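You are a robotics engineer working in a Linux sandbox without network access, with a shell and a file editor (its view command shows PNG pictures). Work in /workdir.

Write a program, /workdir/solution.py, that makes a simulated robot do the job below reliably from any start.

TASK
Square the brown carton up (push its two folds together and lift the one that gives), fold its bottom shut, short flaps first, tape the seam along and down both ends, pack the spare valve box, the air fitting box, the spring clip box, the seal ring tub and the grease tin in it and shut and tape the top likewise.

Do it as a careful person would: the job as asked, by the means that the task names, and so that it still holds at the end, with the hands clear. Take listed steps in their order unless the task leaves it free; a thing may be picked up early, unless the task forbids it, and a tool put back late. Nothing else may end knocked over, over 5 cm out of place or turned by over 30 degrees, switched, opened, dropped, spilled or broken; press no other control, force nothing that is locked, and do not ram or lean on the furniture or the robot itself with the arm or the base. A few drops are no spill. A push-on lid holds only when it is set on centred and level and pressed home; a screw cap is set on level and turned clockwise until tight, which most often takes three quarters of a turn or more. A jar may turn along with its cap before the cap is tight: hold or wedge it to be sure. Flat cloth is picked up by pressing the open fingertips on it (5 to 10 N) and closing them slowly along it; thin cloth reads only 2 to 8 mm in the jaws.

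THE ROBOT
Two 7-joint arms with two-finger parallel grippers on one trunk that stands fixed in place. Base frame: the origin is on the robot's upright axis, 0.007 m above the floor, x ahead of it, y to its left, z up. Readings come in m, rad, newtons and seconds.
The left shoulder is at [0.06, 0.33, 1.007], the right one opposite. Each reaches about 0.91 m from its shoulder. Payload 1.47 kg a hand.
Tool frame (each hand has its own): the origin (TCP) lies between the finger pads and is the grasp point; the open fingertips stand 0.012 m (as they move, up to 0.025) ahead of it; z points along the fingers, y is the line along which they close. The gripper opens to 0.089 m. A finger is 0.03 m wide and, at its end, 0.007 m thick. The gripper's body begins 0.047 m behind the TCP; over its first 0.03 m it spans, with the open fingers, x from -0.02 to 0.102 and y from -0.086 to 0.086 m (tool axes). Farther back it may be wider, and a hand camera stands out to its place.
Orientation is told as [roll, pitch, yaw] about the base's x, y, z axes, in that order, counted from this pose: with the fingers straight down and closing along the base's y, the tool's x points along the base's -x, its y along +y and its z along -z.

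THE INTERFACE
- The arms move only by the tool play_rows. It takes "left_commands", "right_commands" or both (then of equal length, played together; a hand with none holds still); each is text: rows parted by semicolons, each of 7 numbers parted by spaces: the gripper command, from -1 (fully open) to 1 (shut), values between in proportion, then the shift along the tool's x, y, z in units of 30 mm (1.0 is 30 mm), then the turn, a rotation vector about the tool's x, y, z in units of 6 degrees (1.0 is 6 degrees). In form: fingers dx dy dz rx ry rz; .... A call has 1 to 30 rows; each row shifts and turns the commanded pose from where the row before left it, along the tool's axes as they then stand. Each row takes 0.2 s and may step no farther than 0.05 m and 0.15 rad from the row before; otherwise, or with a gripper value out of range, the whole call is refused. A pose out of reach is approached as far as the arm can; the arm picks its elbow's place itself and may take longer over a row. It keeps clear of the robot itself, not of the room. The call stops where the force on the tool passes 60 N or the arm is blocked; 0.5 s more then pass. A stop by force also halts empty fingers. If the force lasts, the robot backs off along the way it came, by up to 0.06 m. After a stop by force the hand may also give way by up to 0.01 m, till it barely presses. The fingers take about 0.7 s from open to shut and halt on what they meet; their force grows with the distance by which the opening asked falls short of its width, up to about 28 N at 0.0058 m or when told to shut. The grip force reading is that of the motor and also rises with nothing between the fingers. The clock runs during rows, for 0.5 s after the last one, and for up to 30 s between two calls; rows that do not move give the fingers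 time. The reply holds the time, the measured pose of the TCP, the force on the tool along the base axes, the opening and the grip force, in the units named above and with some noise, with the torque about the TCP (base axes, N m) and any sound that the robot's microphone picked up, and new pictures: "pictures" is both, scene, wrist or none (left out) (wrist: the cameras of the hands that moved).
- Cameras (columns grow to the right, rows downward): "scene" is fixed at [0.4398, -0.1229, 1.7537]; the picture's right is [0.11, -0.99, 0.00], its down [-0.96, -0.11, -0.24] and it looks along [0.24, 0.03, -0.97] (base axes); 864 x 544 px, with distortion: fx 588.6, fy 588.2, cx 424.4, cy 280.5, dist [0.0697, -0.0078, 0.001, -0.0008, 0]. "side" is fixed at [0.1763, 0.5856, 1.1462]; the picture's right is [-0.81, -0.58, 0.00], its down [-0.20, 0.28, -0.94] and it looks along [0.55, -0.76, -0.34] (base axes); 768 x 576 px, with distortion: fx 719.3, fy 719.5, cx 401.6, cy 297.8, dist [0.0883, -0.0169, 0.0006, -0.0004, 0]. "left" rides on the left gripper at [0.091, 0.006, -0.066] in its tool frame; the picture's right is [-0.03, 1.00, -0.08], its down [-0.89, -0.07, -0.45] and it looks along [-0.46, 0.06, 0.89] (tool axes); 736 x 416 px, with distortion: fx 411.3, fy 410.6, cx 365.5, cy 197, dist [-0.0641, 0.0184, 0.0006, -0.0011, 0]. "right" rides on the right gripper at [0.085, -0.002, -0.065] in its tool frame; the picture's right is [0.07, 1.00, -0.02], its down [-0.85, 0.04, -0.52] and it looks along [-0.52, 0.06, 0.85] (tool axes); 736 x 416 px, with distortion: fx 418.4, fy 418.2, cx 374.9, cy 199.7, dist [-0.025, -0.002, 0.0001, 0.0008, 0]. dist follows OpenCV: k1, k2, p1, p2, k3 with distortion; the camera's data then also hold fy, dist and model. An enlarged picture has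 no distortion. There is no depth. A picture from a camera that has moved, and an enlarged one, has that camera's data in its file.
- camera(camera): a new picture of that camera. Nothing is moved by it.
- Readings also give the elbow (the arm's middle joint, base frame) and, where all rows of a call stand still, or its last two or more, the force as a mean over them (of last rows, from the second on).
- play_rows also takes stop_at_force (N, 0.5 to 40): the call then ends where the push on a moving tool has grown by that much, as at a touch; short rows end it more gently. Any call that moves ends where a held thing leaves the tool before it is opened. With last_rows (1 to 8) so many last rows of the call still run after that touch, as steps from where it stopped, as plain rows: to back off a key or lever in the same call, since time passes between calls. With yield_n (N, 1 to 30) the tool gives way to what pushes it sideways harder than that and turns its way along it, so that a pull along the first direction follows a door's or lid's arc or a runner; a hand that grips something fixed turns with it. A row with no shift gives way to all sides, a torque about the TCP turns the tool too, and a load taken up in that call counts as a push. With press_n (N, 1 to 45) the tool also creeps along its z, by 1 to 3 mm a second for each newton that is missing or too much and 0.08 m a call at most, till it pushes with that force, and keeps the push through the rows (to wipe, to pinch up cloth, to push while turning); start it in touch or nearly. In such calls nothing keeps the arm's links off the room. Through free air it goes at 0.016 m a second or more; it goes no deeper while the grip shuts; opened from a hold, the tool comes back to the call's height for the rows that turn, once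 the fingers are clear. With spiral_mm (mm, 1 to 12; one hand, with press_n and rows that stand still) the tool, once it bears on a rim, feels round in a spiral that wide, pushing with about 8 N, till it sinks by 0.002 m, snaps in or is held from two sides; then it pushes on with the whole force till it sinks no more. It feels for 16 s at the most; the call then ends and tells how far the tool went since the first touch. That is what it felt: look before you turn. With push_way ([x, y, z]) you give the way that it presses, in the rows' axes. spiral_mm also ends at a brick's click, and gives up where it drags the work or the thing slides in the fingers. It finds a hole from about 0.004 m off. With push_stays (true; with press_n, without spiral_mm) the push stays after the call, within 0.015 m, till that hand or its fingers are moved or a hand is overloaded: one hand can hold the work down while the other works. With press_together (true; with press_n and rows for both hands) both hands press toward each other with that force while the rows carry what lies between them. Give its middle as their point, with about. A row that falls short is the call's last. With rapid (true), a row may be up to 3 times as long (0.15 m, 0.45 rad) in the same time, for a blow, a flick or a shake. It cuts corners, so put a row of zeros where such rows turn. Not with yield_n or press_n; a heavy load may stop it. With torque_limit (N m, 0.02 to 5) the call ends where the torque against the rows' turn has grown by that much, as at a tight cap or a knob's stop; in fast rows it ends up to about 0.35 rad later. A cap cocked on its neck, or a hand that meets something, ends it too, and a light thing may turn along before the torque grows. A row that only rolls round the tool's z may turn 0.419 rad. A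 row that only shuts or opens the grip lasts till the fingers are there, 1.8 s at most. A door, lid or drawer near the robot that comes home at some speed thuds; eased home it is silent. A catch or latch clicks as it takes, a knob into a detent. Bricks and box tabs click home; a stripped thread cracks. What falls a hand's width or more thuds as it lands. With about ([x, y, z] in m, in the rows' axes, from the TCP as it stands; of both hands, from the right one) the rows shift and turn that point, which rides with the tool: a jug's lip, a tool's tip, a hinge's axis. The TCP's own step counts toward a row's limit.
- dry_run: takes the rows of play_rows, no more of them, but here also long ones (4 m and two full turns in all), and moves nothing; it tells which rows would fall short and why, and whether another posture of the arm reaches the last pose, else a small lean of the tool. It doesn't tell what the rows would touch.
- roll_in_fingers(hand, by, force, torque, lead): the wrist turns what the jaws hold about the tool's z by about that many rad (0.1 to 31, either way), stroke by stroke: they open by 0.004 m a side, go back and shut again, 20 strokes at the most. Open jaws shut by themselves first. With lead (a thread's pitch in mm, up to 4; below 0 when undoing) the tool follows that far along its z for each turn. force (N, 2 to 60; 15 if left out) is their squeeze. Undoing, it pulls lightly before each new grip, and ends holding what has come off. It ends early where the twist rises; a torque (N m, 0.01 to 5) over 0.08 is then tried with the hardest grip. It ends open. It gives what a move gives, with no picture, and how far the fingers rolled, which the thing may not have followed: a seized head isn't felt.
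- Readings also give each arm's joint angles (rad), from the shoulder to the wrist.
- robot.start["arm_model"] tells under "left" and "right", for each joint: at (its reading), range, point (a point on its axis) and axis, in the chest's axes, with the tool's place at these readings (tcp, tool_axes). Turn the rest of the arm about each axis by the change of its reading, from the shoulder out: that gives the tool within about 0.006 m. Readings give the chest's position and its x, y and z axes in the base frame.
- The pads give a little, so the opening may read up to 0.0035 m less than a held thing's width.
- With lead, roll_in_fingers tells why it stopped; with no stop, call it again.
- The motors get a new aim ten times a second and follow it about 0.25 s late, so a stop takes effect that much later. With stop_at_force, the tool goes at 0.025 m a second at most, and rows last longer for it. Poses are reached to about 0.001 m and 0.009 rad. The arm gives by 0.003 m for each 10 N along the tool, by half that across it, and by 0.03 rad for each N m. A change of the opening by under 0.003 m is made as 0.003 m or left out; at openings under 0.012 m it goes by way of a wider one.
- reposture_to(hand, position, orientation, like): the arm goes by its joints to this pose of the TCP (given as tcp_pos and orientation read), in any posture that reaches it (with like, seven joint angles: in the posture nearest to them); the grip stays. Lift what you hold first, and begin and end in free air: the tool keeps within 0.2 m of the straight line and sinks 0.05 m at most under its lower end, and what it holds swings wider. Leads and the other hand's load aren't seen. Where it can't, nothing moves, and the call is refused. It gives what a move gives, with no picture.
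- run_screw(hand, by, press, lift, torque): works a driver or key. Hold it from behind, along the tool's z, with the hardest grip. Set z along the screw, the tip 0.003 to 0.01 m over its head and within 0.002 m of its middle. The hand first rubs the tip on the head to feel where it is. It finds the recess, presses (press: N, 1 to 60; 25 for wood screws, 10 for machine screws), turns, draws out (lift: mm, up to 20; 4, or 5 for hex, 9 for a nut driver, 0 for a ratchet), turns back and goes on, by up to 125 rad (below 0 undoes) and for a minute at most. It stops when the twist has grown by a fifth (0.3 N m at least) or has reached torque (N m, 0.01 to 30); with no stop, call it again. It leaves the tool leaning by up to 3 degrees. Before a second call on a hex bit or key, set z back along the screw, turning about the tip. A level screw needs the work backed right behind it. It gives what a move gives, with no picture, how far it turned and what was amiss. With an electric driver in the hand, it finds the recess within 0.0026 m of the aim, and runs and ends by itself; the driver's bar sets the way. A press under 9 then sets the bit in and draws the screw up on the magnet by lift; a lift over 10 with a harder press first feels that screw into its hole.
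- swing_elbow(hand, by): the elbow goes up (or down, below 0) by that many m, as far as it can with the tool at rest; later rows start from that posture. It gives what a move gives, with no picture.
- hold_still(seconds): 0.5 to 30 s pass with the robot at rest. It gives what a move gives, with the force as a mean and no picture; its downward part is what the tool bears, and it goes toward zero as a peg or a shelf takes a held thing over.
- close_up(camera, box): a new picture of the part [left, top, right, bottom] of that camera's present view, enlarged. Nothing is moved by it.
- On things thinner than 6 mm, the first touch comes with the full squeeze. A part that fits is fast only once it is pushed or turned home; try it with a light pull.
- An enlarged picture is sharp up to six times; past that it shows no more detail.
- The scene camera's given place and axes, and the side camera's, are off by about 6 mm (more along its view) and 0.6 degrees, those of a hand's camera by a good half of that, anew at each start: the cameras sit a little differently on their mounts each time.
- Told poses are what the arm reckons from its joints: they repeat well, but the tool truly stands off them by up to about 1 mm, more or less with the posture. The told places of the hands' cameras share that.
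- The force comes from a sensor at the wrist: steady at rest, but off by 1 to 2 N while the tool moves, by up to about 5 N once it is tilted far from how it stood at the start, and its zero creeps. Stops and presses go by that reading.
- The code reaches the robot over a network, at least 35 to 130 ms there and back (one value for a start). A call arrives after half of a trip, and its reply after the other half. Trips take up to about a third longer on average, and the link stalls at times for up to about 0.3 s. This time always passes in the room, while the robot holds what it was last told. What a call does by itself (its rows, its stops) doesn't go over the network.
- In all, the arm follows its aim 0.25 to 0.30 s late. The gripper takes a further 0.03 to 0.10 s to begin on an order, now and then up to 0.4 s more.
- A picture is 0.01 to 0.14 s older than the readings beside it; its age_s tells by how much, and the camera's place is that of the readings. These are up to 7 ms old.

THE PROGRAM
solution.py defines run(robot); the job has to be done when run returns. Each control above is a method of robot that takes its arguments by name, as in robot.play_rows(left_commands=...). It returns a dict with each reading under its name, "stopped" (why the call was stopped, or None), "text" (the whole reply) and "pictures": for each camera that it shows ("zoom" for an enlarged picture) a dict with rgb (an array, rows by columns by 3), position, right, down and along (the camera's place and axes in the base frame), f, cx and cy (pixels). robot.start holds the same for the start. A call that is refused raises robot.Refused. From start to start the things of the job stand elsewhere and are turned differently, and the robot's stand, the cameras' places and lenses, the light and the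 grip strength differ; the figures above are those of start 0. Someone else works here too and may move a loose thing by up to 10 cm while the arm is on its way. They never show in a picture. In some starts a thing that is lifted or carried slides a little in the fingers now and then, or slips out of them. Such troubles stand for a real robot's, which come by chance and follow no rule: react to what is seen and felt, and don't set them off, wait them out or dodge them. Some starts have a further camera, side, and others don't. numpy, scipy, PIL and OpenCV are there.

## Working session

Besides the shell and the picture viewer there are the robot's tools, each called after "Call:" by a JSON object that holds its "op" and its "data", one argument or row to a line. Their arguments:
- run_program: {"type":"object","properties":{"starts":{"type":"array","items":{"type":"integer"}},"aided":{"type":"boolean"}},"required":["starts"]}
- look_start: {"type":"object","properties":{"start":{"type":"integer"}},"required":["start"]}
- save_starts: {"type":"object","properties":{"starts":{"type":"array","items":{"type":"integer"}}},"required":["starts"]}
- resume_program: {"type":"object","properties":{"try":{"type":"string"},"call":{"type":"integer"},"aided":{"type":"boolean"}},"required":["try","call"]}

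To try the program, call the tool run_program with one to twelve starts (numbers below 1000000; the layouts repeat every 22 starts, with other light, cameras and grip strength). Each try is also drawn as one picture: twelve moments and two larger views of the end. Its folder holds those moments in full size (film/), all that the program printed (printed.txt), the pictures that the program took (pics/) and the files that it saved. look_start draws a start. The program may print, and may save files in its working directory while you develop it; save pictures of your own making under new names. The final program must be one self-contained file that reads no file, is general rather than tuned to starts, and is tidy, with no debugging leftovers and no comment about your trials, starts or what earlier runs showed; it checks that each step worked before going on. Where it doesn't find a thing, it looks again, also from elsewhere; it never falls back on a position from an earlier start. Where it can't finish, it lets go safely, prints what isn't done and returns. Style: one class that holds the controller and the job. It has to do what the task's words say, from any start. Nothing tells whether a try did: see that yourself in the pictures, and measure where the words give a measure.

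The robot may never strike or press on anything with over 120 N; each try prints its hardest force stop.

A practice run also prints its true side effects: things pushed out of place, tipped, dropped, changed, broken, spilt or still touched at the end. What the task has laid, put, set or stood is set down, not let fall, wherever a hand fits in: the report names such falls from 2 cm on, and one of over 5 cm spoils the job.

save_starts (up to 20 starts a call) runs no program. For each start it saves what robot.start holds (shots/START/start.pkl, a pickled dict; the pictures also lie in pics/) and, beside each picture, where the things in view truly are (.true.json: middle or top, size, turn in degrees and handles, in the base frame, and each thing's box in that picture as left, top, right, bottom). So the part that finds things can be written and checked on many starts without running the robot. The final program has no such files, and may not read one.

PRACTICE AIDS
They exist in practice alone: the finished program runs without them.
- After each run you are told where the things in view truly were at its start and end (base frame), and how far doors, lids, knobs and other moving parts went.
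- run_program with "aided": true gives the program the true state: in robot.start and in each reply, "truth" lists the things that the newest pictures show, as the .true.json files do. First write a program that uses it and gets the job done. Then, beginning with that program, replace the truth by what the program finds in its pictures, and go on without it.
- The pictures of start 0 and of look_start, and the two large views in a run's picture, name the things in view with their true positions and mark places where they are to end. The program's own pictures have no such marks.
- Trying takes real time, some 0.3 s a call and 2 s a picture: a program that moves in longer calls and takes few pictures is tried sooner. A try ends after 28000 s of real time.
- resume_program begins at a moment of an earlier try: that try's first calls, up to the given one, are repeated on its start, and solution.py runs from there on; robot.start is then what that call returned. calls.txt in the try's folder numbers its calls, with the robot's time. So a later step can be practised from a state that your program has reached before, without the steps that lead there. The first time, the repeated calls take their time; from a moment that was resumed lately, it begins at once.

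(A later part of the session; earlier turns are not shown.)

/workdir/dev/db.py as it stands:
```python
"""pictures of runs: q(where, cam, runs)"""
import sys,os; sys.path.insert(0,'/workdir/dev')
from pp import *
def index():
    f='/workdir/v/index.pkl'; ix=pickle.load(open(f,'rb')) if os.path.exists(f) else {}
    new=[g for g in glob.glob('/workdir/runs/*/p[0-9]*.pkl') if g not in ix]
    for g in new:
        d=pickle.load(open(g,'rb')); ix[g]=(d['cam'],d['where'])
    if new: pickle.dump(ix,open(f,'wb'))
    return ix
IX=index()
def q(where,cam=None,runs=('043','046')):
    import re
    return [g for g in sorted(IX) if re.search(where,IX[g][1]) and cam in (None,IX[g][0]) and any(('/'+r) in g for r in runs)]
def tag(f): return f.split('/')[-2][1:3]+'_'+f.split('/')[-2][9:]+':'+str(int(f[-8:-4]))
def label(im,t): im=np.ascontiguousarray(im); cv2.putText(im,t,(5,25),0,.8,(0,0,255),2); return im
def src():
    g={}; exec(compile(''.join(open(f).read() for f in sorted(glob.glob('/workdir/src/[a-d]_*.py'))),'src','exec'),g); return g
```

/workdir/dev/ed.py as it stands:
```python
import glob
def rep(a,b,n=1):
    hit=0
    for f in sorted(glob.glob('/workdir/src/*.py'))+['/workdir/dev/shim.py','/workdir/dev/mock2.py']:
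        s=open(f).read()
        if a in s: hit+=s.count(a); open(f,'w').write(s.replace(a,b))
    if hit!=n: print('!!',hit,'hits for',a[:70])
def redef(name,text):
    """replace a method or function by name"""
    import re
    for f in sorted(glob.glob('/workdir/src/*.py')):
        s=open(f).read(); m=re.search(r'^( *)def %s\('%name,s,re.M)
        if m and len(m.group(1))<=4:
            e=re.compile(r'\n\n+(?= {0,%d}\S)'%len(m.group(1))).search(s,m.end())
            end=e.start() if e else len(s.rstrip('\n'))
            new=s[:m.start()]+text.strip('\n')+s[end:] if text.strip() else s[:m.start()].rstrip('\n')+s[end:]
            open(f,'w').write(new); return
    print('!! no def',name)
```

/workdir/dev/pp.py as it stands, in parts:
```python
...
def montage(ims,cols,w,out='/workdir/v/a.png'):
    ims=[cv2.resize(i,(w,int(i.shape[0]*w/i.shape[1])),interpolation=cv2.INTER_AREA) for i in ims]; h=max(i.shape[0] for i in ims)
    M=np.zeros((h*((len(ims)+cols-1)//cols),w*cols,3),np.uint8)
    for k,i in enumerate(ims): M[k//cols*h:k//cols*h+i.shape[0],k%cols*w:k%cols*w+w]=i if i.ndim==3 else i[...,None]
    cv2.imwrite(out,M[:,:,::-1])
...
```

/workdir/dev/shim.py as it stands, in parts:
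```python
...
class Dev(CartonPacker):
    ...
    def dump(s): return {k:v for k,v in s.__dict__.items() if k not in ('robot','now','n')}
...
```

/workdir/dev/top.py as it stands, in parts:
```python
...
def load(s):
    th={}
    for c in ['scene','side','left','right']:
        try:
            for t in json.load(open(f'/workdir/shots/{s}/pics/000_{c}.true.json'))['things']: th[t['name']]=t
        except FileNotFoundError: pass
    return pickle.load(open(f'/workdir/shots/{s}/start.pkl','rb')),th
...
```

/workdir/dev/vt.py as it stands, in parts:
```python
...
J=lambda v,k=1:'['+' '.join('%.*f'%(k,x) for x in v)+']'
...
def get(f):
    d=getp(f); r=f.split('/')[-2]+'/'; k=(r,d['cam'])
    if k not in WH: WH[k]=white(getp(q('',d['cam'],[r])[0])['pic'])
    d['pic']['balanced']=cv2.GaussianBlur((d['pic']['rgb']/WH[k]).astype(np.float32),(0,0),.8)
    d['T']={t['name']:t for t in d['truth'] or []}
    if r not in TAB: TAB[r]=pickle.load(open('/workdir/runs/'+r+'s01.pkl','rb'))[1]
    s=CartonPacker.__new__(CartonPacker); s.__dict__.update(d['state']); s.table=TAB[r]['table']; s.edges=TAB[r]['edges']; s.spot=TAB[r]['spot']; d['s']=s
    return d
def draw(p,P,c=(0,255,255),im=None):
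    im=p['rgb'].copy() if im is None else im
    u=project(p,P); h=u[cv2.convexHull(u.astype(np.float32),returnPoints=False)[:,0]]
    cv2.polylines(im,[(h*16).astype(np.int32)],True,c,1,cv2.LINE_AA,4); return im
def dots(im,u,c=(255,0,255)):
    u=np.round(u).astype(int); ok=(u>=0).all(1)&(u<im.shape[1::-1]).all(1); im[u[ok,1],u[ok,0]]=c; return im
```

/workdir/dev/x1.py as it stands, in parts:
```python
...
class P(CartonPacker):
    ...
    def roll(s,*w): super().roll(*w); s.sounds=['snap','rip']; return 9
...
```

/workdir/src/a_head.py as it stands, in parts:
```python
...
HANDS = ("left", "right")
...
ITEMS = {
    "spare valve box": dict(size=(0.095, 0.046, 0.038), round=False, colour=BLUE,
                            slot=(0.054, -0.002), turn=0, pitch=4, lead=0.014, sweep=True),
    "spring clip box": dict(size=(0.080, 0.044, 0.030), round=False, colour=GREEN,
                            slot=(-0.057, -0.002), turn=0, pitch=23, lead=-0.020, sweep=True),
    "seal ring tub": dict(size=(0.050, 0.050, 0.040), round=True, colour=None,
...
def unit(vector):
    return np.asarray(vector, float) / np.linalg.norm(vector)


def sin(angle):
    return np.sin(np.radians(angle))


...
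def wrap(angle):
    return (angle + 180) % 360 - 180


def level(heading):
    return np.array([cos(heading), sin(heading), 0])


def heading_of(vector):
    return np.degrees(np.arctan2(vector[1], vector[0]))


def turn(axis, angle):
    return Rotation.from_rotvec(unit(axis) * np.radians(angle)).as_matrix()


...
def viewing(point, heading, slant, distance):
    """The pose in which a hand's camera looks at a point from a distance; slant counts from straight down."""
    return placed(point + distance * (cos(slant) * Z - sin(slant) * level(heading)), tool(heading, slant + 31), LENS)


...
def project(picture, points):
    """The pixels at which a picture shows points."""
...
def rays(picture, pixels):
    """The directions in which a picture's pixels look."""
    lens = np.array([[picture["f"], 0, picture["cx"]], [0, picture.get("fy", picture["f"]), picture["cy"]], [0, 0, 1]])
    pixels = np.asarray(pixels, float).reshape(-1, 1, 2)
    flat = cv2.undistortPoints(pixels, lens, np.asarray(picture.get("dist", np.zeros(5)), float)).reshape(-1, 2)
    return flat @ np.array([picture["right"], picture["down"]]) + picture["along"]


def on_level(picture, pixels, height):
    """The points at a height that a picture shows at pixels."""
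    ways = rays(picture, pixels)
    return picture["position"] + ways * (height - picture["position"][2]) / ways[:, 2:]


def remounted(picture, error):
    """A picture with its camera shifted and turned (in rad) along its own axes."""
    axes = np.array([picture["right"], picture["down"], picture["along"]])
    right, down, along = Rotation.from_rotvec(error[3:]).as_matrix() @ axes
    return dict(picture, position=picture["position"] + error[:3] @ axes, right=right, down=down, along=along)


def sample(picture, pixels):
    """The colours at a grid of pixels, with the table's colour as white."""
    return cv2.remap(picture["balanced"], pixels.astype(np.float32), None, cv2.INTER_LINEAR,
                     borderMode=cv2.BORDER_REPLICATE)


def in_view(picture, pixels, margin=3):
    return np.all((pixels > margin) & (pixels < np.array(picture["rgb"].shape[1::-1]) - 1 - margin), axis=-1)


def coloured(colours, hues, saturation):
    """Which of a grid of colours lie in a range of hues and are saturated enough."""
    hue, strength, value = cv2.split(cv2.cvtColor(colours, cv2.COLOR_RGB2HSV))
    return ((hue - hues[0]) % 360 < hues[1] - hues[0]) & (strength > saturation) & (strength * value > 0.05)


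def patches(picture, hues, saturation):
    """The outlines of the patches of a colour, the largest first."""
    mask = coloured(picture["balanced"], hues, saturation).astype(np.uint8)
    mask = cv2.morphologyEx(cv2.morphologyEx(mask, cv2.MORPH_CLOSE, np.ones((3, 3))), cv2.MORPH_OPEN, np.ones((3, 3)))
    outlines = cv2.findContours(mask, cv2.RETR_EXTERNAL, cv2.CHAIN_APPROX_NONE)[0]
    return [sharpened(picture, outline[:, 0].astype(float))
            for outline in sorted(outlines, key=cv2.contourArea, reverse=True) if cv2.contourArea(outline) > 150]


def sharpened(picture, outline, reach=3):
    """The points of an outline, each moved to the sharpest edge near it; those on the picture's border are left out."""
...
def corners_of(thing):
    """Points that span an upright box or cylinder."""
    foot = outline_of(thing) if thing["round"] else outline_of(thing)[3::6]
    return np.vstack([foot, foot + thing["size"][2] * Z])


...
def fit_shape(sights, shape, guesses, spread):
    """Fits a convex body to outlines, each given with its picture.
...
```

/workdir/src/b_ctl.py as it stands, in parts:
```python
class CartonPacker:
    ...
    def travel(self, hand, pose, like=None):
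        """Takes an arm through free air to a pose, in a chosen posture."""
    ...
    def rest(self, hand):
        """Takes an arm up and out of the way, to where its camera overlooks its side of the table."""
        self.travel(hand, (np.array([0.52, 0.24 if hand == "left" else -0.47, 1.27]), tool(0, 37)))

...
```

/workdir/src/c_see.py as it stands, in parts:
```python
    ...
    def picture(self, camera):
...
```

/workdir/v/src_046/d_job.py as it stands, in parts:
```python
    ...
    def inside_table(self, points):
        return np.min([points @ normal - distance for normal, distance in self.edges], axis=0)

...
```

```bash
cd /workdir && python3 - <<'E'
import sys; sys.path.insert(0,'dev')
from ed import *
rep('''def sample(picture, pixels)''','''def mount_error(pictures):
    """The shift and turn of a camera with which its rays to the features that its pictures share come to meet."""
    sift, pairs = cv2.SIFT_create(contrastThreshold=0.015), {}
    features = [sift.detectAndCompute(cv2.cvtColor(picture["rgb"], cv2.COLOR_RGB2GRAY), None) for picture in pictures]
    for a, b in itertools.combinations(range(len(pictures)), 2):
        pixels = [(features[a][0][best.queryIdx].pt, features[b][0][best.trainIdx].pt)
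                  for best, second in cv2.BFMatcher().knnMatch(features[a][1], features[b][1], 2)
                  if best.distance < 0.75 * second.distance]
        if pixels:
            pairs[a, b] = np.array(pixels) - 0.25  # SIFT tells its places a quarter of a pixel too far on
    spread = np.repeat([0.0035, 0.006], 3)

    def misses(error, slack):
        views, terms = [remounted(picture, error) for picture in pictures], [0.3 * error / spread]
        for (a, b), pixels in pairs.items():
            base = unit(views[a]["position"] - views[b]["position"])
            ways = np.array([rays(views[a], pixels[:, 0]), rays(views[b], pixels[:, 1])])
            normals = np.cross(ways, base)
            gaps = views[a]["f"] * np.sum(normals[0] * ways[1], axis=1) / np.linalg.norm(normals, axis=(0, 2))
            terms.append(gaps / np.hypot(slack, gaps))
        return np.concatenate(terms)

    error = np.zeros(6)
    for slack in (6, 2, 0.7):
        error = least_squares(misses, error, args=(slack,), x_scale=spread).x
    return error


def sample(picture, pixels)''')
open('src/c_see.py','a').write('''
    def calibrate(self, hand):
        """Finds how far a hand's camera is off its given place, by looking at the table from several sides."""
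        point = np.array([0.64, 0.12 if hand == "left" else -0.42, self.table])
        pictures = [self.picture(hand)]
        for view in ((45, 25, 0.5), (60, 0, 0.42), (0, -20, 0.36), (0, 0, 0.3), (0, 28, 0.34), (-60, 0, 0.42),
                     (-45, 25, 0.5)):
            self.travel(hand, viewing(point, *view))
            pictures.append(self.picture(hand))
        self.rest(hand)
        self.mounts[hand] = mount_error(pictures)

    def find_edges(self, picture):
        """Finds the table's front and left edge: the first straight lines round its middle at which its look changes."""
        def changes(heading, distances, stretch):
            points = distances[:, None, None] * level(heading) + stretch[:, None] * level(heading + 90) + self.table * Z
            inner, outer = (sample(picture, project(picture, points + by * level(heading))) for by in (0.004, -0.004))
            steps = cv2.blur(np.log((inner + 0.02) / (outer + 0.02)), (7, 1))
            return np.percentile(np.linalg.norm(steps, axis=2), 35, axis=1)

        distances, stretch = np.arange(0.42, 0.6, 0.002), np.arange(-0.1, 0.26, 0.002)
        twists = np.arange(-12, 12.1, 0.5)
        scores = cv2.blur(np.array([changes(twist, distances, stretch - 0.5 * sin(twist)) for twist in twists]), (3, 1))
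        row, column = np.unravel_index(scores.argmax(), scores.shape)
        twist, front = twists[row], distances[column]
        distances = level(twist - 90) @ [0.6, 0.22, 0] - np.arange(0, 0.4, 0.002)
        scores = changes(twist - 90, distances, front + np.arange(0.02, 0.3, 0.002))
        self.dbg = scores
        self.edges = [(level(twist), front), (level(twist - 90), distances[np.argmax(scores > 0.1)] - 0.004)]

    def find_item(self, picture, name):
        """An item as a picture shows it on the table, or None."""
        kind, found = ITEMS[name], []
        length, width, height = kind["size"]
        for outline in patches(picture, *kind["colour"]) if kind["colour"] else self.white_lids(picture, height):
            if len(outline) < 40:
                continue
            points = on_level(picture, outline, self.table + height / 2)[:, :2]
            (x, y), sides, heading = cv2.minAreaRect(points.astype(np.float32))
            if not (0.7 * length < max(sides) < 2.2 * length and self.inside_table(np.array([x, y, 0])) > -0.01):
                continue
            for size in [kind["size"]] + [(length, height, width)] * (not kind["round"]):
                def item(x, y, heading, scale):
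                    return dict(foot=np.array([x, y, self.table]), heading=heading, round=kind["round"],
                                size=np.multiply(size, (scale, scale, 1 if kind["round"] else scale)))

                def shape(*numbers):
                    corners = corners_of(item(*numbers))
                    return corners if kind["colour"] else corners[len(corners) // 2:]

                guesses = [(x, y, heading + twist, 1) for twist in ([0] if kind["round"] else (0, 45, 90, 135))]
                numbers, share = fit_shape([(picture, outline)], shape, guesses, (0.03, 0.03, 60, 0.04))
                if share > 0.7 and abs(numbers[3] - 1) < 0.13:
                    found.append(dict(item(*numbers), share=share))
        return max(found, key=lambda item: item["share"], default=None)

    def white_lids(self, picture, height):
        """The outlines of the discs at a height that are colourless, and most clearly brighter than what is round them."""
        grid = np.mgrid[0.44:1:0.002, -0.5:0.55:0.002, 0:1].reshape(3, 280, -1).transpose(1, 2, 0) + (self.table + height) * Z
        pixels = project(picture, grid)
        colours = sample(picture, pixels)
        brightness = np.log(colours.min(axis=2) + 0.02)
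        white = (np.ptp(colours, axis=2) < 0.2 * colours.max(axis=2)) & in_view(picture, pixels)
        allowed = (cv2.blur(white * 1.0, (17, 17)) > 0.9) & (cv2.blur(brightness, (17, 17)) > -0.4) & (self.inside_table(grid) > 0)
        ring, radii = np.array([level(angle) for angle in range(0, 360, 3)]), np.arange(0.023, 0.028, 0.001)

        def around(offset):
            return cv2.warpAffine(brightness, np.column_stack([np.eye(2), -offset[1::-1] / 0.002]), brightness.shape[::-1])

        scores = allowed * np.array([np.mean([np.clip(around((radius - 0.002) * way) - around((radius + 0.002) * way), -0.1, 0.1)
                                              for way in ring[::5]], axis=0) for radius in radii])
        size, row, column = np.unravel_index(scores.argmax(), scores.shape)
        self.dbg = scores.max()
        return [sharpened(picture, project(picture, grid[row, column] + radii[size] * ring))] * int(scores.max() > 0.06)
''')
E
cd dev && cat > t5.py <<'E'
from vt import *
ims=[]; seen=set()
for f in q('get_bearings','left',['047','043','046']):
    d=get(f); s=d['s']; p=d['pic']; old=s.edges; t0=time.time(); s.find_edges(p); sc=s.dbg; i=np.argmax(sc>.1)
    k=f.split('start')[1].split('/')[0]
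    if k in seen: continue
    seen.add(k)
    print(tag(f),'%.1f'%(heading_of(s.edges[0][0])-heading_of(old[0][0])),J([1e3*((n@P-a)-(m@P-b)) for (n,a),(m,b),P in zip(s.edges,old,([.5,0,0],[.6,.4,0]))],0),'bg %.3f peak %.2f'%(sc[:max(i-2,1)].max(),sc[i:i+6].max()),end=' | ')
    im=p['rgb'].copy()
    for n,a in s.edges: dots(im,project(p,a*n+s.table*Z+np.outer(np.arange(-.3,1,.001),turn(Z,90)@n)))
    ims.append(label(im,tag(f)))
montage(ims,6,326)
E
python3 t5.py
```

```text
43_1:3 1.0 [-1 7] bg 0.047 peak 0.49 | 43_13:4 0.0 [-20 35] bg 0.044 peak 0.40 | 43_14:3 0.0 [-16 5] bg 0.040 peak 0.41 | 43_17:3 0.5 [10 13] bg 0.042 peak 0.72 | 43_19:4 0.0 [12 -226] bg 0.148 peak 0.16 | 43_2:3 -1.0 [-1 13] bg 0.043 peak 0.65 | 43_3:3 -2.5 [-30 8] bg 0.051 peak 0.17 | 43_5:3 0.5 [-13 46] bg 0.096 peak 0.77 | 43_8:3 1.0 [-16 1] bg 0.069 peak 0.25 | 43_9:3 -0.5 [-2 23] bg 0.057 peak 0.61 | 46_11:3 -1.0 [-4 25] bg 0.040 peak 0.14 | 46_20:3 0.0 [1 -14] bg 0.055 peak 0.54 | 46_7:3 0.0 [-2 49] bg 0.042 peak 0.53 | 47_10:3 -1.5 [-10 -23] bg 0.048 peak 0.45 | 47_12:3 -0.5 [-7 23] bg 0.042 peak 0.54 | 47_15:4 -1.0 [-6 57] bg 0.090 peak 0.38 | 47_16:3 0.0 [-16 -37] bg 0.042 peak 0.60 | 47_18:3 0.0 [-4 2] bg 0.049 peak 0.47 | 47_21:3 0.0 [-3 93] bg 0.084 peak 0.28 | 47_4:3 0.5 [9 2] bg 0.094 peak 0.42 | 47_6:3 -0.5 [11 18] bg 0.059 peak 0.29 | 
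```

```bash
cd /workdir/dev && cat > t6.py <<'E'
from vt import *
import warnings; warnings.simplefilter('ignore')
ims=[]; CAL={}
for r in sorted({f.split('/')[-2] for f in q('calib',None,['047'])}):
    for h in HANDS[::-1]:
        ds=[get(f) for f in q('calib',h,[r+'/'])]; pics=[d['pic'] for d in ds]; s=ds[0]['s']; t0=time.time(); CAL[r[9:],h]=e=mount_error(pics)
    grid=np.mgrid[.95:.36:-.002,.75:-.15:-.002,0:1][...,0].transpose(1,2,0)+s.table*Z; V=[]
    for p in pics:
        p=remounted(p,e); u=project(p,grid); V.append(np.where(in_view(p,u)[...,None],sample(p,u),np.nan))
    ims.append(label(np.clip(np.nan_to_num(np.nanmedian(V,0))*200,0,255).astype(np.uint8),r[9:]))
print(time.time()-t0); pickle.dump(CAL,open('/workdir/v/mounts.pkl','wb'))
montage(ims,5,380)
E
python3 t6.py
```

```text
1.715113639831543
```

View /workdir/v/a.png

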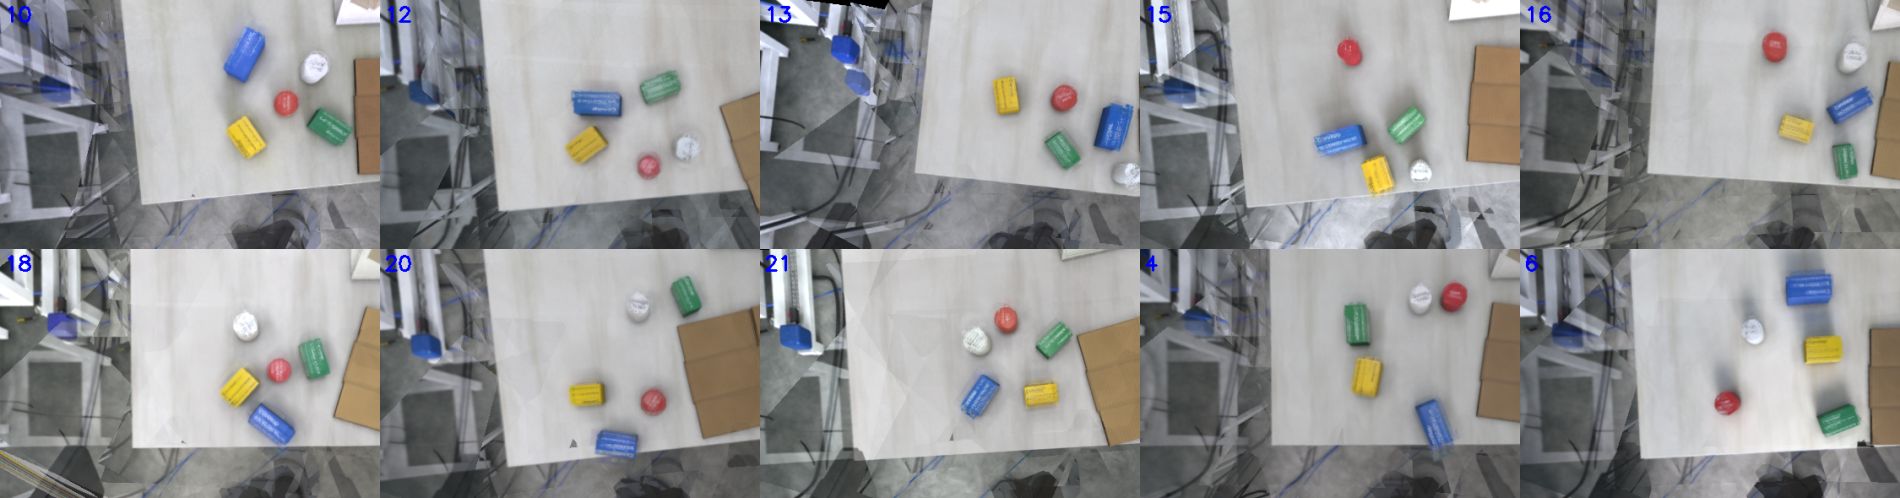

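```bash
cd /workdir && python3 - <<'E'
import sys; sys.path.insert(0,'dev')
from ed import *
redef('find_edges','''
    def find_edges(self, pictures):
        """Finds the table's front and left edge: straight lines at its height, across which all pictures show a step."""
        def steps(heading, distances, stretch):
            points = distances[:, None, None] * level(heading) + stretch[:, None] * level(heading + 90) + self.table * Z
            total, count = 0, 1
            for picture in pictures:
                pixels = [project(picture, points + by * level(heading)) for by in (0.004, -0.004)]
                inner, outer = (np.log(sample(picture, side) + 0.02) for side in pixels)
                plain = (in_view(picture, pixels[1]) & (np.ptp([inner, outer], axis=3).max(axis=0) < 0.3))[..., None]
                total, count = total + plain * np.clip(inner - outer, -0.3, 0.3), count + plain
            return np.percentile(np.linalg.norm(cv2.blur(total / count, (7, 3)), axis=2), 35, axis=1)

        twists, distances = np.arange(-12, 12.1, 1), np.arange(0.42, 0.6, 0.002)
        scores = np.array([steps(twist, distances, np.arange(-0.06, 0.3, 0.004) - 0.5 * sin(twist)) for twist in twists])
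        row, column = np.unravel_index(scores.argmax(), scores.shape)
        twist, front = twists[row], distances[column]
        self.dbg0 = scores
        distances = level(twist - 90) @ [0.6, 0.22, 0] - np.arange(0, 0.4, 0.002)
        scores = steps(twist - 90, distances, front + np.arange(0.02, 0.36, 0.004))
        self.dbg = scores
        self.edges = [(level(twist), front), (level(twist - 90), distances[np.argmax(scores > 0.4 * scores.max())] - 0.004)]
''')
E
cat >> dev/vt.py <<'E'
MOUNTS=pickle.load(open('/workdir/v/mounts.pkl','rb'))
_get=get
def get(f):
    d=_get(f); r=f.split('/')[-2]; m=TAB[r+'/'].get('mounts',{}).get(d['cam'],np.zeros(6))
    if not m.any(): m=MOUNTS.get((r[9:],d['cam']),m)
    d['cal']=m.any(); d['pic']=remounted(d['pic'],m); return d
E
cd dev && cat > t5.py <<'E'
from vt import *
for r in sorted({f.split('/')[-2] for f in q('calib',None,['047'])}):
    ds=[get(f) for f in q('calib','left',[r+'/'])]; s=ds[0]['s']; old=s.edges; t0=time.time(); s.find_edges([d['pic'] for d in ds]); sc=s.dbg; i=np.argmax(sc>.4*sc.max()); c=s.dbg0.max(0); j=c.argmax()
    print(r[9:],'%.1f'%(heading_of(s.edges[0][0])-heading_of(old[0][0])),J([1e3*((n@P-a)-(m@P-b)) for (n,a),(m,b),P in zip(s.edges,old,([.5,0,0],[.6,.4,0]))],0),'front %.2f/%.2f'%(c[j],c[abs(np.arange(len(c))-j)>12].max()),'bg %.3f peak %.2f beyond %.2f t%.1f'%(sc[:max(i-5,1)].max(),sc[i:i+6].max(),sc[i+10:].max(),time.time()-t0))
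E
python3 t5.py
cat > t7.py <<'E'
from vt import *
from multiprocessing import Pool
def one(f):
    d=get(f); s=d['s']; p=d['pic']; out=[]
    for n in ITEMS:
        t=d['T'].get(n)
        if not t or (s.items and n not in s.items): continue
        tr=dict(foot=np.array([*t['centre'][:2],t['foot_top_z'][0]]),heading=t['yaw'],size=t['size'],round=ITEMS[n]['round']); u=project(p,corners_of(tr))
        vis=in_view(p,u).all() and (u[:,1].max()<270 or abs(u[:,0]-368).max()<110) and unit(tr['foot']-p['position'])@p['along']>.6
        t0=time.time(); it=s.find_item(p,n)
        out.append((f,n,vis,d['cal'],None if it is None else np.array([*(it['foot']-tr['foot'])[:2]*1e3,0 if tr['round'] else wrap(2*(it['heading']-t['yaw']))/2,(it['size'][1]-t['size'][0]*ITEMS[n]['size'][1]/ITEMS[n]['size'][0])*1e3,it['share']]),time.time()-t0,getattr(s,'dbg',0),np.linalg.norm(tr['foot']-p['position'])))
    return out
if __name__=='__main__':
    cv2.setNumThreads(1)
    fs=q(sys.argv[1],'left',sys.argv[2:])
    R=sum(Pool(2).map(one,fs),[]); pickle.dump(R,open('/workdir/v/items.pkl','wb'))
    for n in ITEMS:
        v=[r for r in R if r[1]==n]; E=np.array([r[4] for r in v if r[3] and r[4] is not None and r[2]])
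        print(n,len(v),'t %.2f'%np.mean([r[5] for r in v]),'med',J(np.median(E,0),2),'p90',J(np.percentile(abs(E),90,axis=0)))
        print('  missed',[tag(r[0]) for r in v if r[2] and r[4] is None][:14])
        print('  wrong',[tag(r[0])+J(r[4])+'%d'%r[2] for r in v if r[4] is not None and (abs(r[4][:4])>([6,6,4,2] if r[3] else [14,14,5,3])).any()][:14])
E
time OMP_NUM_THREADS=1 python3 t7.py 'calib' 047
```

```text
10 -1.0 [-9 -21] front 0.34/0.05 bg 0.040 peak 0.39 beyond 0.09 t0.6
12 0.0 [-12 23] front 0.37/0.03 bg 0.033 peak 0.32 beyond 0.08 t0.6
13 0.0 [-16 29] front 0.35/0.06 bg 0.042 peak 0.28 beyond 0.09 t0.7
15 0.0 [3 12] front 0.11/0.04 bg 0.047 peak 0.20 beyond 0.10 t0.6
16 0.0 [-16 -33] front 0.37/0.06 bg 0.032 peak 0.42 beyond 0.08 t0.6
18 -1.0 [-2 0] front 0.41/0.05 bg 0.040 peak 0.25 beyond 0.11 t0.6
20 -1.0 [2 -12] front 0.39/0.04 bg 0.031 peak 0.33 beyond 0.10 t0.6
21 -1.0 [-1 96] front 0.41/0.05 bg 0.029 peak 0.24 beyond 0.12 t0.6
4 0.0 [9 0] front 0.33/0.04 bg 0.068 peak 0.38 beyond 0.08 t0.6
6 0.0 [8 22] front 0.41/0.05 bg 0.063 peak 0.31 beyond 0.11 t0.6
spare valve box 80 t 0.42 med [0.23 0.25 -0.10 -0.56 0.97] p90 [1.6 2.6 0.9 6.1 1.0]
  missed []
  wrong ['47_12:11[0.4 0.2 -1.6 -10.6 0.9]1', '47_12:15[0.8 1.9 0.7 -2.8 0.8]0', '47_12:19[-2.0 -5.4 0.1 -8.8 0.8]1', '47_15:23[0.2 -3.5 0.9 -9.4 0.9]1', '47_16:21[-0.0 1.4 0.2 -8.0 0.9]0', '47_18:11[-2.8 0.7 2.4 -2.0 0.9]1', '47_18:17[0.7 2.6 -0.7 -7.9 0.8]1', '47_21:13[0.2 3.0 -0.8 -6.0 0.8]1', '47_21:15[0.6 2.9 -0.9 -6.1 0.8]1', '47_21:25[2.8 2.2 -0.7 -8.2 0.8]0', '47_4:21[4.2 2.5 -0.2 -7.2 0.8]1']
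spring clip box 80 t 0.41 med [0.02 0.33 0.01 -0.52 0.95] p90 [1.8 1.5 0.8 1.0 1.0]
  missed ['47_16:21']
  wrong ['47_4:11[4.3 0.8 2.3 -4.0 0.8]1', '47_4:15[4.9 2.8 -0.1 -5.1 0.8]0']
seal ring tub 80 t 0.31 med [-0.28 0.44 0.00 -0.48 0.96] p90 [2.2 1.5 0.0 1.2 1.0]
  missed ['47_6:17', '47_6:25']
  wrong ['47_13:19[-17.7 163.6 0.0 -2.2 0.7]0', '47_20:25[-234.3 69.4 0.0 0.9 0.7]0']
air fitting box 80 t 0.53 med [0.30 0.03 -0.06 -0.76 0.97] p90 [1.3 1.2 0.6 1.6 1.0]
  missed []
  wrong ['47_12:23[1.9 -0.8 1.2 -3.2 1.0]1', '47_15:17[-2.0 0.5 -0.4 -2.3 0.9]1', '47_16:11[0.5 -1.9 -0.3 -2.3 1.0]1', '47_4:11[2.2 -1.1 0.7 -2.1 1.0]1']
grease tin 80 t 0.06 med [0.08 0.34 0.00 -1.50 0.96] p90 [1.9 1.3 0.0 2.7 1.0]
  missed []
  wrong ['47_10:11[0.5 1.2 0.0 -2.0 1.0]1', '47_10:17[-1.1 0.5 0.0 -3.3 0.9]1', '47_10:21[-0.1 0.3 0.0 -2.3 1.0]1', '47_10:23[-0.3 1.5 0.0 -2.7 1.0]1', '47_12:19[-0.3 -0.9 0.0 -2.4 1.0]1', '47_13:19[0.2 1.0 0.0 -2.4 1.0]1', '47_13:25[1.0 1.1 0.0 -2.3 1.0]1', '47_15:19[-0.9 1.0 0.0 -2.1 1.0]1', '47_18:17[-0.9 1.3 0.0 -3.2 0.9]1', '47_18:21[-0.6 1.2 0.0 -2.2 1.0]1', '47_18:23[-1.2 1.4 0.0 -2.7 1.0]1', '47_4:11[0.8 -0.2 0.0 -3.2 1.0]1', '47_4:13[0.4 -0.1 0.0 -2.7 1.0]1', '47_4:15[0.3 0.1 0.0 -2.7 1.0]1']
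real	1m11.107s
user	2m8.612s
sys	0m0.996s
```

```bash
cd /workdir && python3 - <<'E'
import sys; sys.path.insert(0,'dev')
from ed import *
rep('''                    found.append(dict(item(*numbers), share=share))
        return max(found, key=lambda item: item["share"], default=None)''','''                    found.append(dict(item(*numbers), share=share - 0.2 * (size[1] < size[2])))
        return max(found, key=lambda item: item["share"], default=None)''')
E
cd dev; time OMP_NUM_THREADS=1 python3 t7.py 'closely|for_items|bearings' 046 043_start1/ 043_start19 043_start2 043_start3 043_start9
```

```text
spare valve box 118 t 0.34 med [0.30 1.66 -0.93 -1.32 0.92] p90 [2.8 1.8 1.2 8.1 1.0]
  missed ['46_20:232']
  wrong ['43_2:76[2.9 4.3 0.9 -3.2 0.9]1', '43_2:253[2.6 3.7 0.0 -3.3 0.9]1', '46_20:3[-2.7 1.6 -1.2 -8.1 0.7]1', '46_20:43[-2.8 1.5 -1.2 -8.1 0.7]1', '46_20:54[-2.6 1.6 -1.1 -8.0 0.7]1', '46_20:56[-2.6 1.7 -1.1 -8.0 0.7]1', '46_20:230[-2.9 1.7 -1.2 -8.1 0.7]1']
spring clip box 140 t 0.39 med [0.83 0.06 -0.33 -0.66 0.93] p90 [2.9 3.2 5.0 1.7 1.0]
  missed ['43_9:3']
  wrong ['43_1:3[4.1 -1.6 1.2 -11.0 0.5]1', '43_2:3[2.5 5.1 1.0 -4.8 0.9]1', '43_2:41[2.5 5.7 -1.0 -4.7 0.9]1', '43_2:63[2.7 5.5 -1.6 -4.7 0.9]1', '43_2:76[3.8 5.4 -0.6 -5.6 0.9]1', '43_2:253[3.9 5.3 -0.7 -5.6 0.9]1', '43_2:274[3.2 5.7 -0.3 -5.6 0.8]1', '46_20:54[3.1 -3.2 -5.0 -1.8 0.7]1', '46_20:56[3.2 -3.2 -4.6 -2.0 0.7]1', '46_20:230[2.9 -3.3 -5.5 -1.7 0.7]1', '46_20:251[2.8 -3.2 -5.6 -1.5 0.7]1']
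seal ring tub 162 t 0.30 med [0.45 -0.35 0.00 -0.58 0.98] p90 [1.2 0.6 0.0 1.0 1.0]
  missed []
  wrong ['43_2:65[0.5 3.8 0.0 -3.4 0.9]1', '46_11:260[0.4 -1.5 0.0 4.2 0.8]1', '46_11:302[0.6 -1.7 0.0 4.1 0.8]1', '46_14:287[0.2 -32.9 0.0 -6.6 0.7]0', '46_17:12[-11.4 -180.5 0.0 -0.6 0.7]0', '46_8:34[-20.5 25.8 0.0 -8.7 0.8]0']
air fitting box 184 t 0.46 med [0.65 0.12 -0.59 -0.35 0.98] p90 [2.3 0.6 0.8 3.0 1.0]
  missed []
  wrong ['46_13:4[2.3 -0.2 -0.6 -3.0 0.9]1', '46_13:41[2.4 -0.2 -0.8 -3.1 0.9]1', '46_13:76[2.1 -0.8 -0.9 -3.1 1.0]1', '46_13:258[2.1 -0.4 -0.6 -2.9 1.0]1', '46_13:279[2.0 -0.5 -0.7 -3.0 1.0]1', '46_13:300[2.5 -0.1 -0.7 -3.0 1.0]1', '46_13:317[2.1 -0.3 -0.6 -2.9 1.0]1']
grease tin 207 t 0.05 med [1.24 0.82 0.00 -0.92 0.93] p90 [1.6 1.6 0.0 2.8 1.0]
  missed ['43_3:68', '43_3:320', '43_3:322', '46_14:3', '46_14:53', '46_14:62', '46_14:75', '46_14:264', '46_14:285', '46_14:306', '46_14:323', '46_14:340', '46_14:342']
  wrong ['43_1:41[0.8 -4.3 0.0 -3.6 0.9]1', '43_1:54[0.3 -4.1 0.0 -3.6 0.9]1', '43_1:230[-0.0 -3.8 0.0 -3.4 0.9]1', '43_1:262[0.9 -4.2 0.0 -3.9 0.9]1', '43_1:283[0.3 -4.4 0.0 -3.6 0.9]1', '43_1:300[0.7 -4.5 0.0 -3.6 0.9]1', '43_1:317[0.6 -4.6 0.0 -3.6 0.9]1', '43_2:3[-0.5 7.5 0.0 -3.1 1.0]1', '43_2:23[0.1 -0.8 0.0 -4.7 0.9]0', '43_2:41[-1.9 7.3 0.0 -3.4 1.0]1', '43_2:255[2.7 1.6 0.0 -4.9 1.0]0', '43_2:276[-2.1 0.2 0.0 -4.0 0.9]1', '43_2:331[-1.2 3.8 0.0 -4.6 0.9]1', '43_3:55[2.9 -3.5 0.0 -3.1 0.9]1']
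real	2m7.602s
user	3m53.466s
sys	0m2.051s
```

```bash
cd /workdir/dev && cat > t8.py <<'E'
"""t8.py item:tag ... : crops of item fits"""
from vt import *
ims=[]
for a in sys.argv[1:]:
    n,r,c=a.split(':'); n=[k for k in ITEMS if n in k][0]; f='/workdir/runs/0%s_start%s/p%04d.pkl'%(*r.split('_'),int(c))
    d=get(f); s=d['s']; p=d['pic']; it=s.find_item(p,n); im=p['rgb'].copy()
    if it: draw(p,corners_of(it),im=im)
    for o in (patches(p,*ITEMS[n]['colour']) if ITEMS[n]['colour'] else s.white_lids(p,.04)): dots(im,o)
    u=project(p,it['foot'] if it else np.array(d['T'][n]['centre'])); R=int(30/np.linalg.norm(p['position']-d['T'][n]['centre']))
    ims.append(label(cv2.resize(cv2.getRectSubPix(im,(2*R,2*R),tuple(np.round(u)+.5)),(300,300),interpolation=cv2.INTER_NEAREST),tag(f)))
montage(ims,6,300)
E
python3 t8.py valve:46_20:232 valve:46_20:3 clip:43_9:3 clip:43_1:3 clip:43_2:76 clip:46_20:54 tub:46_11:260 tub:46_17:12 air:46_13:4 grease:43_3:322 grease:46_14:342 grease:46_14:3
```

```text
(no output)
```

View /workdir/v/a.png

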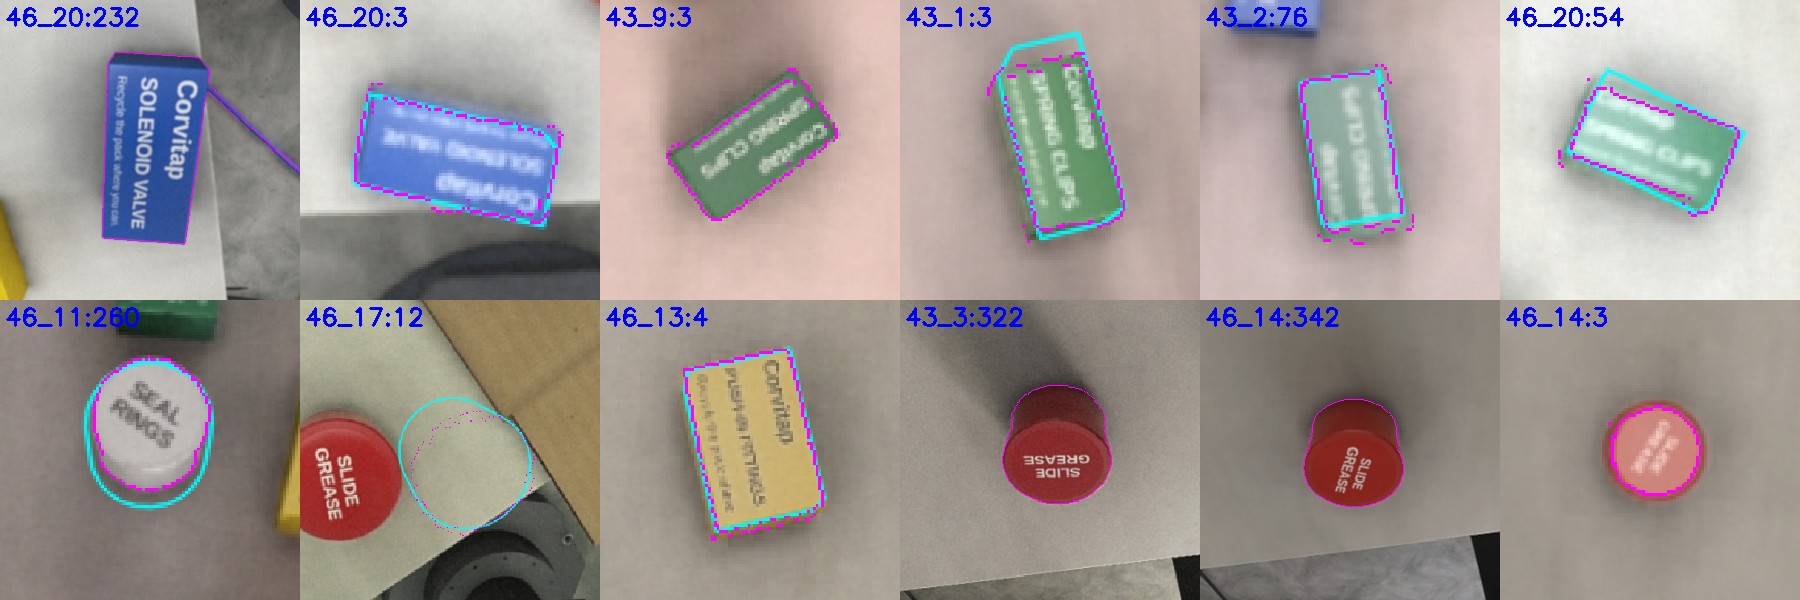

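```bash
cd /workdir && python3 - <<'E'
import sys; sys.path.insert(0,'dev')
from ed import *
redef('patches','''
def patches(picture, hues, saturation):
    """The outlines of the patches of a colour, the largest first."""
    mask = cv2.morphologyEx(coloured(picture["balanced"], hues, saturation).astype(np.uint8), cv2.MORPH_CLOSE, None)
    cv2.drawContours(mask, cv2.findContours(mask, cv2.RETR_EXTERNAL, cv2.CHAIN_APPROX_NONE)[0], -1, 1, cv2.FILLED)
    mask = cv2.morphologyEx(mask, cv2.MORPH_OPEN, cv2.getStructuringElement(cv2.MORPH_ELLIPSE, (9, 9)))
    outlines = cv2.findContours(mask, cv2.RETR_EXTERNAL, cv2.CHAIN_APPROX_NONE)[0]
    return [sharpened(picture, outline[:, 0].astype(float), np.ptp)
            for outline in sorted(outlines, key=cv2.contourArea, reverse=True) if cv2.contourArea(outline) > 150]
''')
redef('sharpened','''
def sharpened(picture, outline, measure):
    """An outline, moved to where a measure of colour drops most steeply, and without the picture's border."""
    normals = (np.roll(outline, 3, axis=0) - np.roll(outline, -3, axis=0))[:, ::-1] * [1, -1]
    normals /= np.linalg.norm(normals, axis=1, keepdims=True) + 1e-9
    lines = outline[:, None] + np.arange(-3, 2.1, 0.2)[:, None] * normals[:, None]
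    inner, outer = (measure(sample(picture, lines + by * normals[:, None]), axis=2) for by in (-1, 1))
    return lines[np.arange(len(outline)), np.argmax(inner - outer, axis=1)][in_view(picture, outline)]
''')
rep("radii[size] * ring))] * int(scores.max() > 0.06)","radii[size] * ring), np.min)] * int(scores.max() > 0.04)")
rep("abs(numbers[3] - 1) < 0.13","abs(numbers[3] - 1) < 0.18")
E
cd dev; cat >> t7.py <<'E'
    v=[r for r in R if 'tub' in r[1] and r[4] is not None]
    print('tub true',np.percentile([r[6] for r in v if abs(r[4][:2]).max()<12],[0,2,5,10,50])*100,np.percentile([r[4][4] for r in v if abs(r[4][:2]).max()<12],[0,2,5,10,50]),'false',[(round(r[6]*100,1).item(),round(r[4][4],2).item()) for r in v if abs(r[4][:2]).max()>12])
    for n in ITEMS:
        E=np.array([r[4] for r in R if r[1]==n and r[3] and r[4] is not None and r[2] and r[7]<.33]); print(n,len(E),'near width',J(np.percentile(E[:,3],[0,10,50,90,100])) if len(E) else '')
E
time OMP_NUM_THREADS=1 python3 t7.py 'closely|for_items|bearings|calib' 046 043_start1/ 043_start2 043_start9 047_start6 047_start4 047_start20
```

```text
spare valve box 130 t 0.36 med [0.42 -0.08 -0.21 -0.79 0.97] p90 [1.4 1.4 1.3 1.3 1.0]
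  missed []
  wrong ['46_5:45[-0.3 3.8 -0.6 -9.1 0.8]1', '46_5:217[-0.3 3.8 -0.2 -9.2 0.8]1', '47_4:21[-2.3 0.1 -0.1 -2.6 0.9]1']
spring clip box 150 t 0.38 med [0.61 -0.63 -0.00 -0.95 0.96] p90 [1.8 1.4 0.5 1.7 1.0]
  missed []
  wrong ['43_1:41[5.0 -2.0 0.9 -10.7 0.6]1', '47_4:13[2.2 1.0 0.0 -3.0 0.8]1', '47_4:15[2.2 1.0 0.1 -3.0 0.8]0']
seal ring tub 170 t 0.33 med [0.17 -0.37 0.00 -0.25 0.97] p90 [4.1 2.9 0.0 4.4 1.0]
  missed ['47_6:17']
  wrong ['43_1:23[5.0 -129.5 0.0 5.6 0.7]0', '43_1:264[58.3 -36.2 0.0 1.4 0.7]0', '43_2:12[-320.3 -39.9 0.0 -4.1 0.7]0', '43_2:34[-1.7 9.2 0.0 -3.1 0.9]0', '43_2:65[0.1 4.0 0.0 -3.8 0.9]1', '43_2:276[-244.0 -241.2 0.0 -8.3 0.7]0', '43_9:56[-2.0 1.3 0.0 -3.6 0.9]1', '43_9:265[-1.2 0.7 0.0 4.5 0.8]1', '43_9:286[-1.0 0.9 0.0 4.1 0.8]1', '46_11:23[-144.0 -206.8 0.0 -1.5 0.7]0', '46_11:34[-156.0 -372.7 0.0 -3.6 0.7]0', '46_11:45[-144.6 -18.1 0.0 -5.4 0.7]0', '46_11:66[-126.3 -382.1 0.0 4.6 0.7]0', '46_11:260[0.1 -1.8 0.0 4.8 0.8]1']
air fitting box 190 t 0.49 med [0.56 -0.03 -0.52 -0.54 0.97] p90 [1.0 0.8 0.8 1.3 1.0]
  missed []
  wrong []
grease tin 211 t 0.06 med [0.83 0.32 0.00 -2.13 0.96] p90 [1.7 1.6 0.0 4.0 1.0]
  missed []
  wrong ['43_2:3[-0.5 7.1 0.0 -4.1 1.0]1', '43_2:23[0.2 -0.7 0.0 -4.8 0.9]0', '43_2:41[-2.0 6.9 0.0 -4.0 1.0]1', '43_2:255[2.5 1.6 0.0 -4.9 0.9]0', '43_2:276[-2.2 0.2 0.0 -4.2 0.9]1', '43_2:331[-1.3 3.8 0.0 -4.6 0.9]1', '43_9:3[1.2 -1.0 0.0 -3.3 1.0]1', '43_9:56[-3.6 -3.2 0.0 -4.5 0.9]0', '43_9:246[0.2 -3.0 0.0 -3.6 0.9]1', '43_9:267[0.5 -2.5 0.0 -4.1 0.9]0', '43_9:322[0.0 -3.3 0.0 -3.5 0.9]1', '46_13:4[0.9 1.4 0.0 -2.2 0.9]1', '46_13:41[0.9 1.5 0.0 -2.1 0.9]1', '46_13:43[1.5 0.2 0.0 -2.3 0.9]1']
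tub true [6.71 7.85 8.08 8.59 9.99] [0.73 0.75 0.77 0.81 0.94] false [(5.300000190734863, 0.7), (4.900000095367432, 0.74), (5.900000095367432, 0.71), (5.300000190734863, 0.71), (6.099999904632568, 0.73), (5.5, 0.73), (5.800000190734863, 0.72), (4.800000190734863, 0.72), (5.599999904632568, 0.79), (5.199999809265137, 0.74), (5.400000095367432, 0.73), (6.0, 0.73), (7.099999904632568, 0.72), (5.300000190734863, 0.73), (5.0, 0.78), (4.800000190734863, 0.72), (5.099999904632568, 0.73), (6.800000190734863, 0.74), (6.900000095367432, 0.72), (5.0, 0.7), (5.300000190734863, 0.71), (5.5, 0.72), (4.300000190734863, 0.71), (5.0, 0.75), (5.699999809265137, 0.72), (5.900000095367432, 0.79), (4.900000095367432, 0.76), (6.300000190734863, 0.72), (5.0, 0.76), (7.0, 0.81), (7.300000190734863, 0.78), (6.400000095367432, 0.73), (6.800000190734863, 0.74)]
spare valve box 3 near width [-0.5 -0.5 -0.4 -0.4 -0.4]
spring clip box 9 near width [-0.9 -0.9 -0.7 -0.5 -0.4]
seal ring tub 5 near width [-1.6 -1.5 -0.5 0.2 0.3]
air fitting box 4 near width [-0.5 -0.5 -0.5 0.0 0.2]
grease tin 9 near width [-2.8 -2.6 -1.8 -0.7 -0.6]
real	2m16.019s
user	4m18.349s
sys	0m2.259s
```

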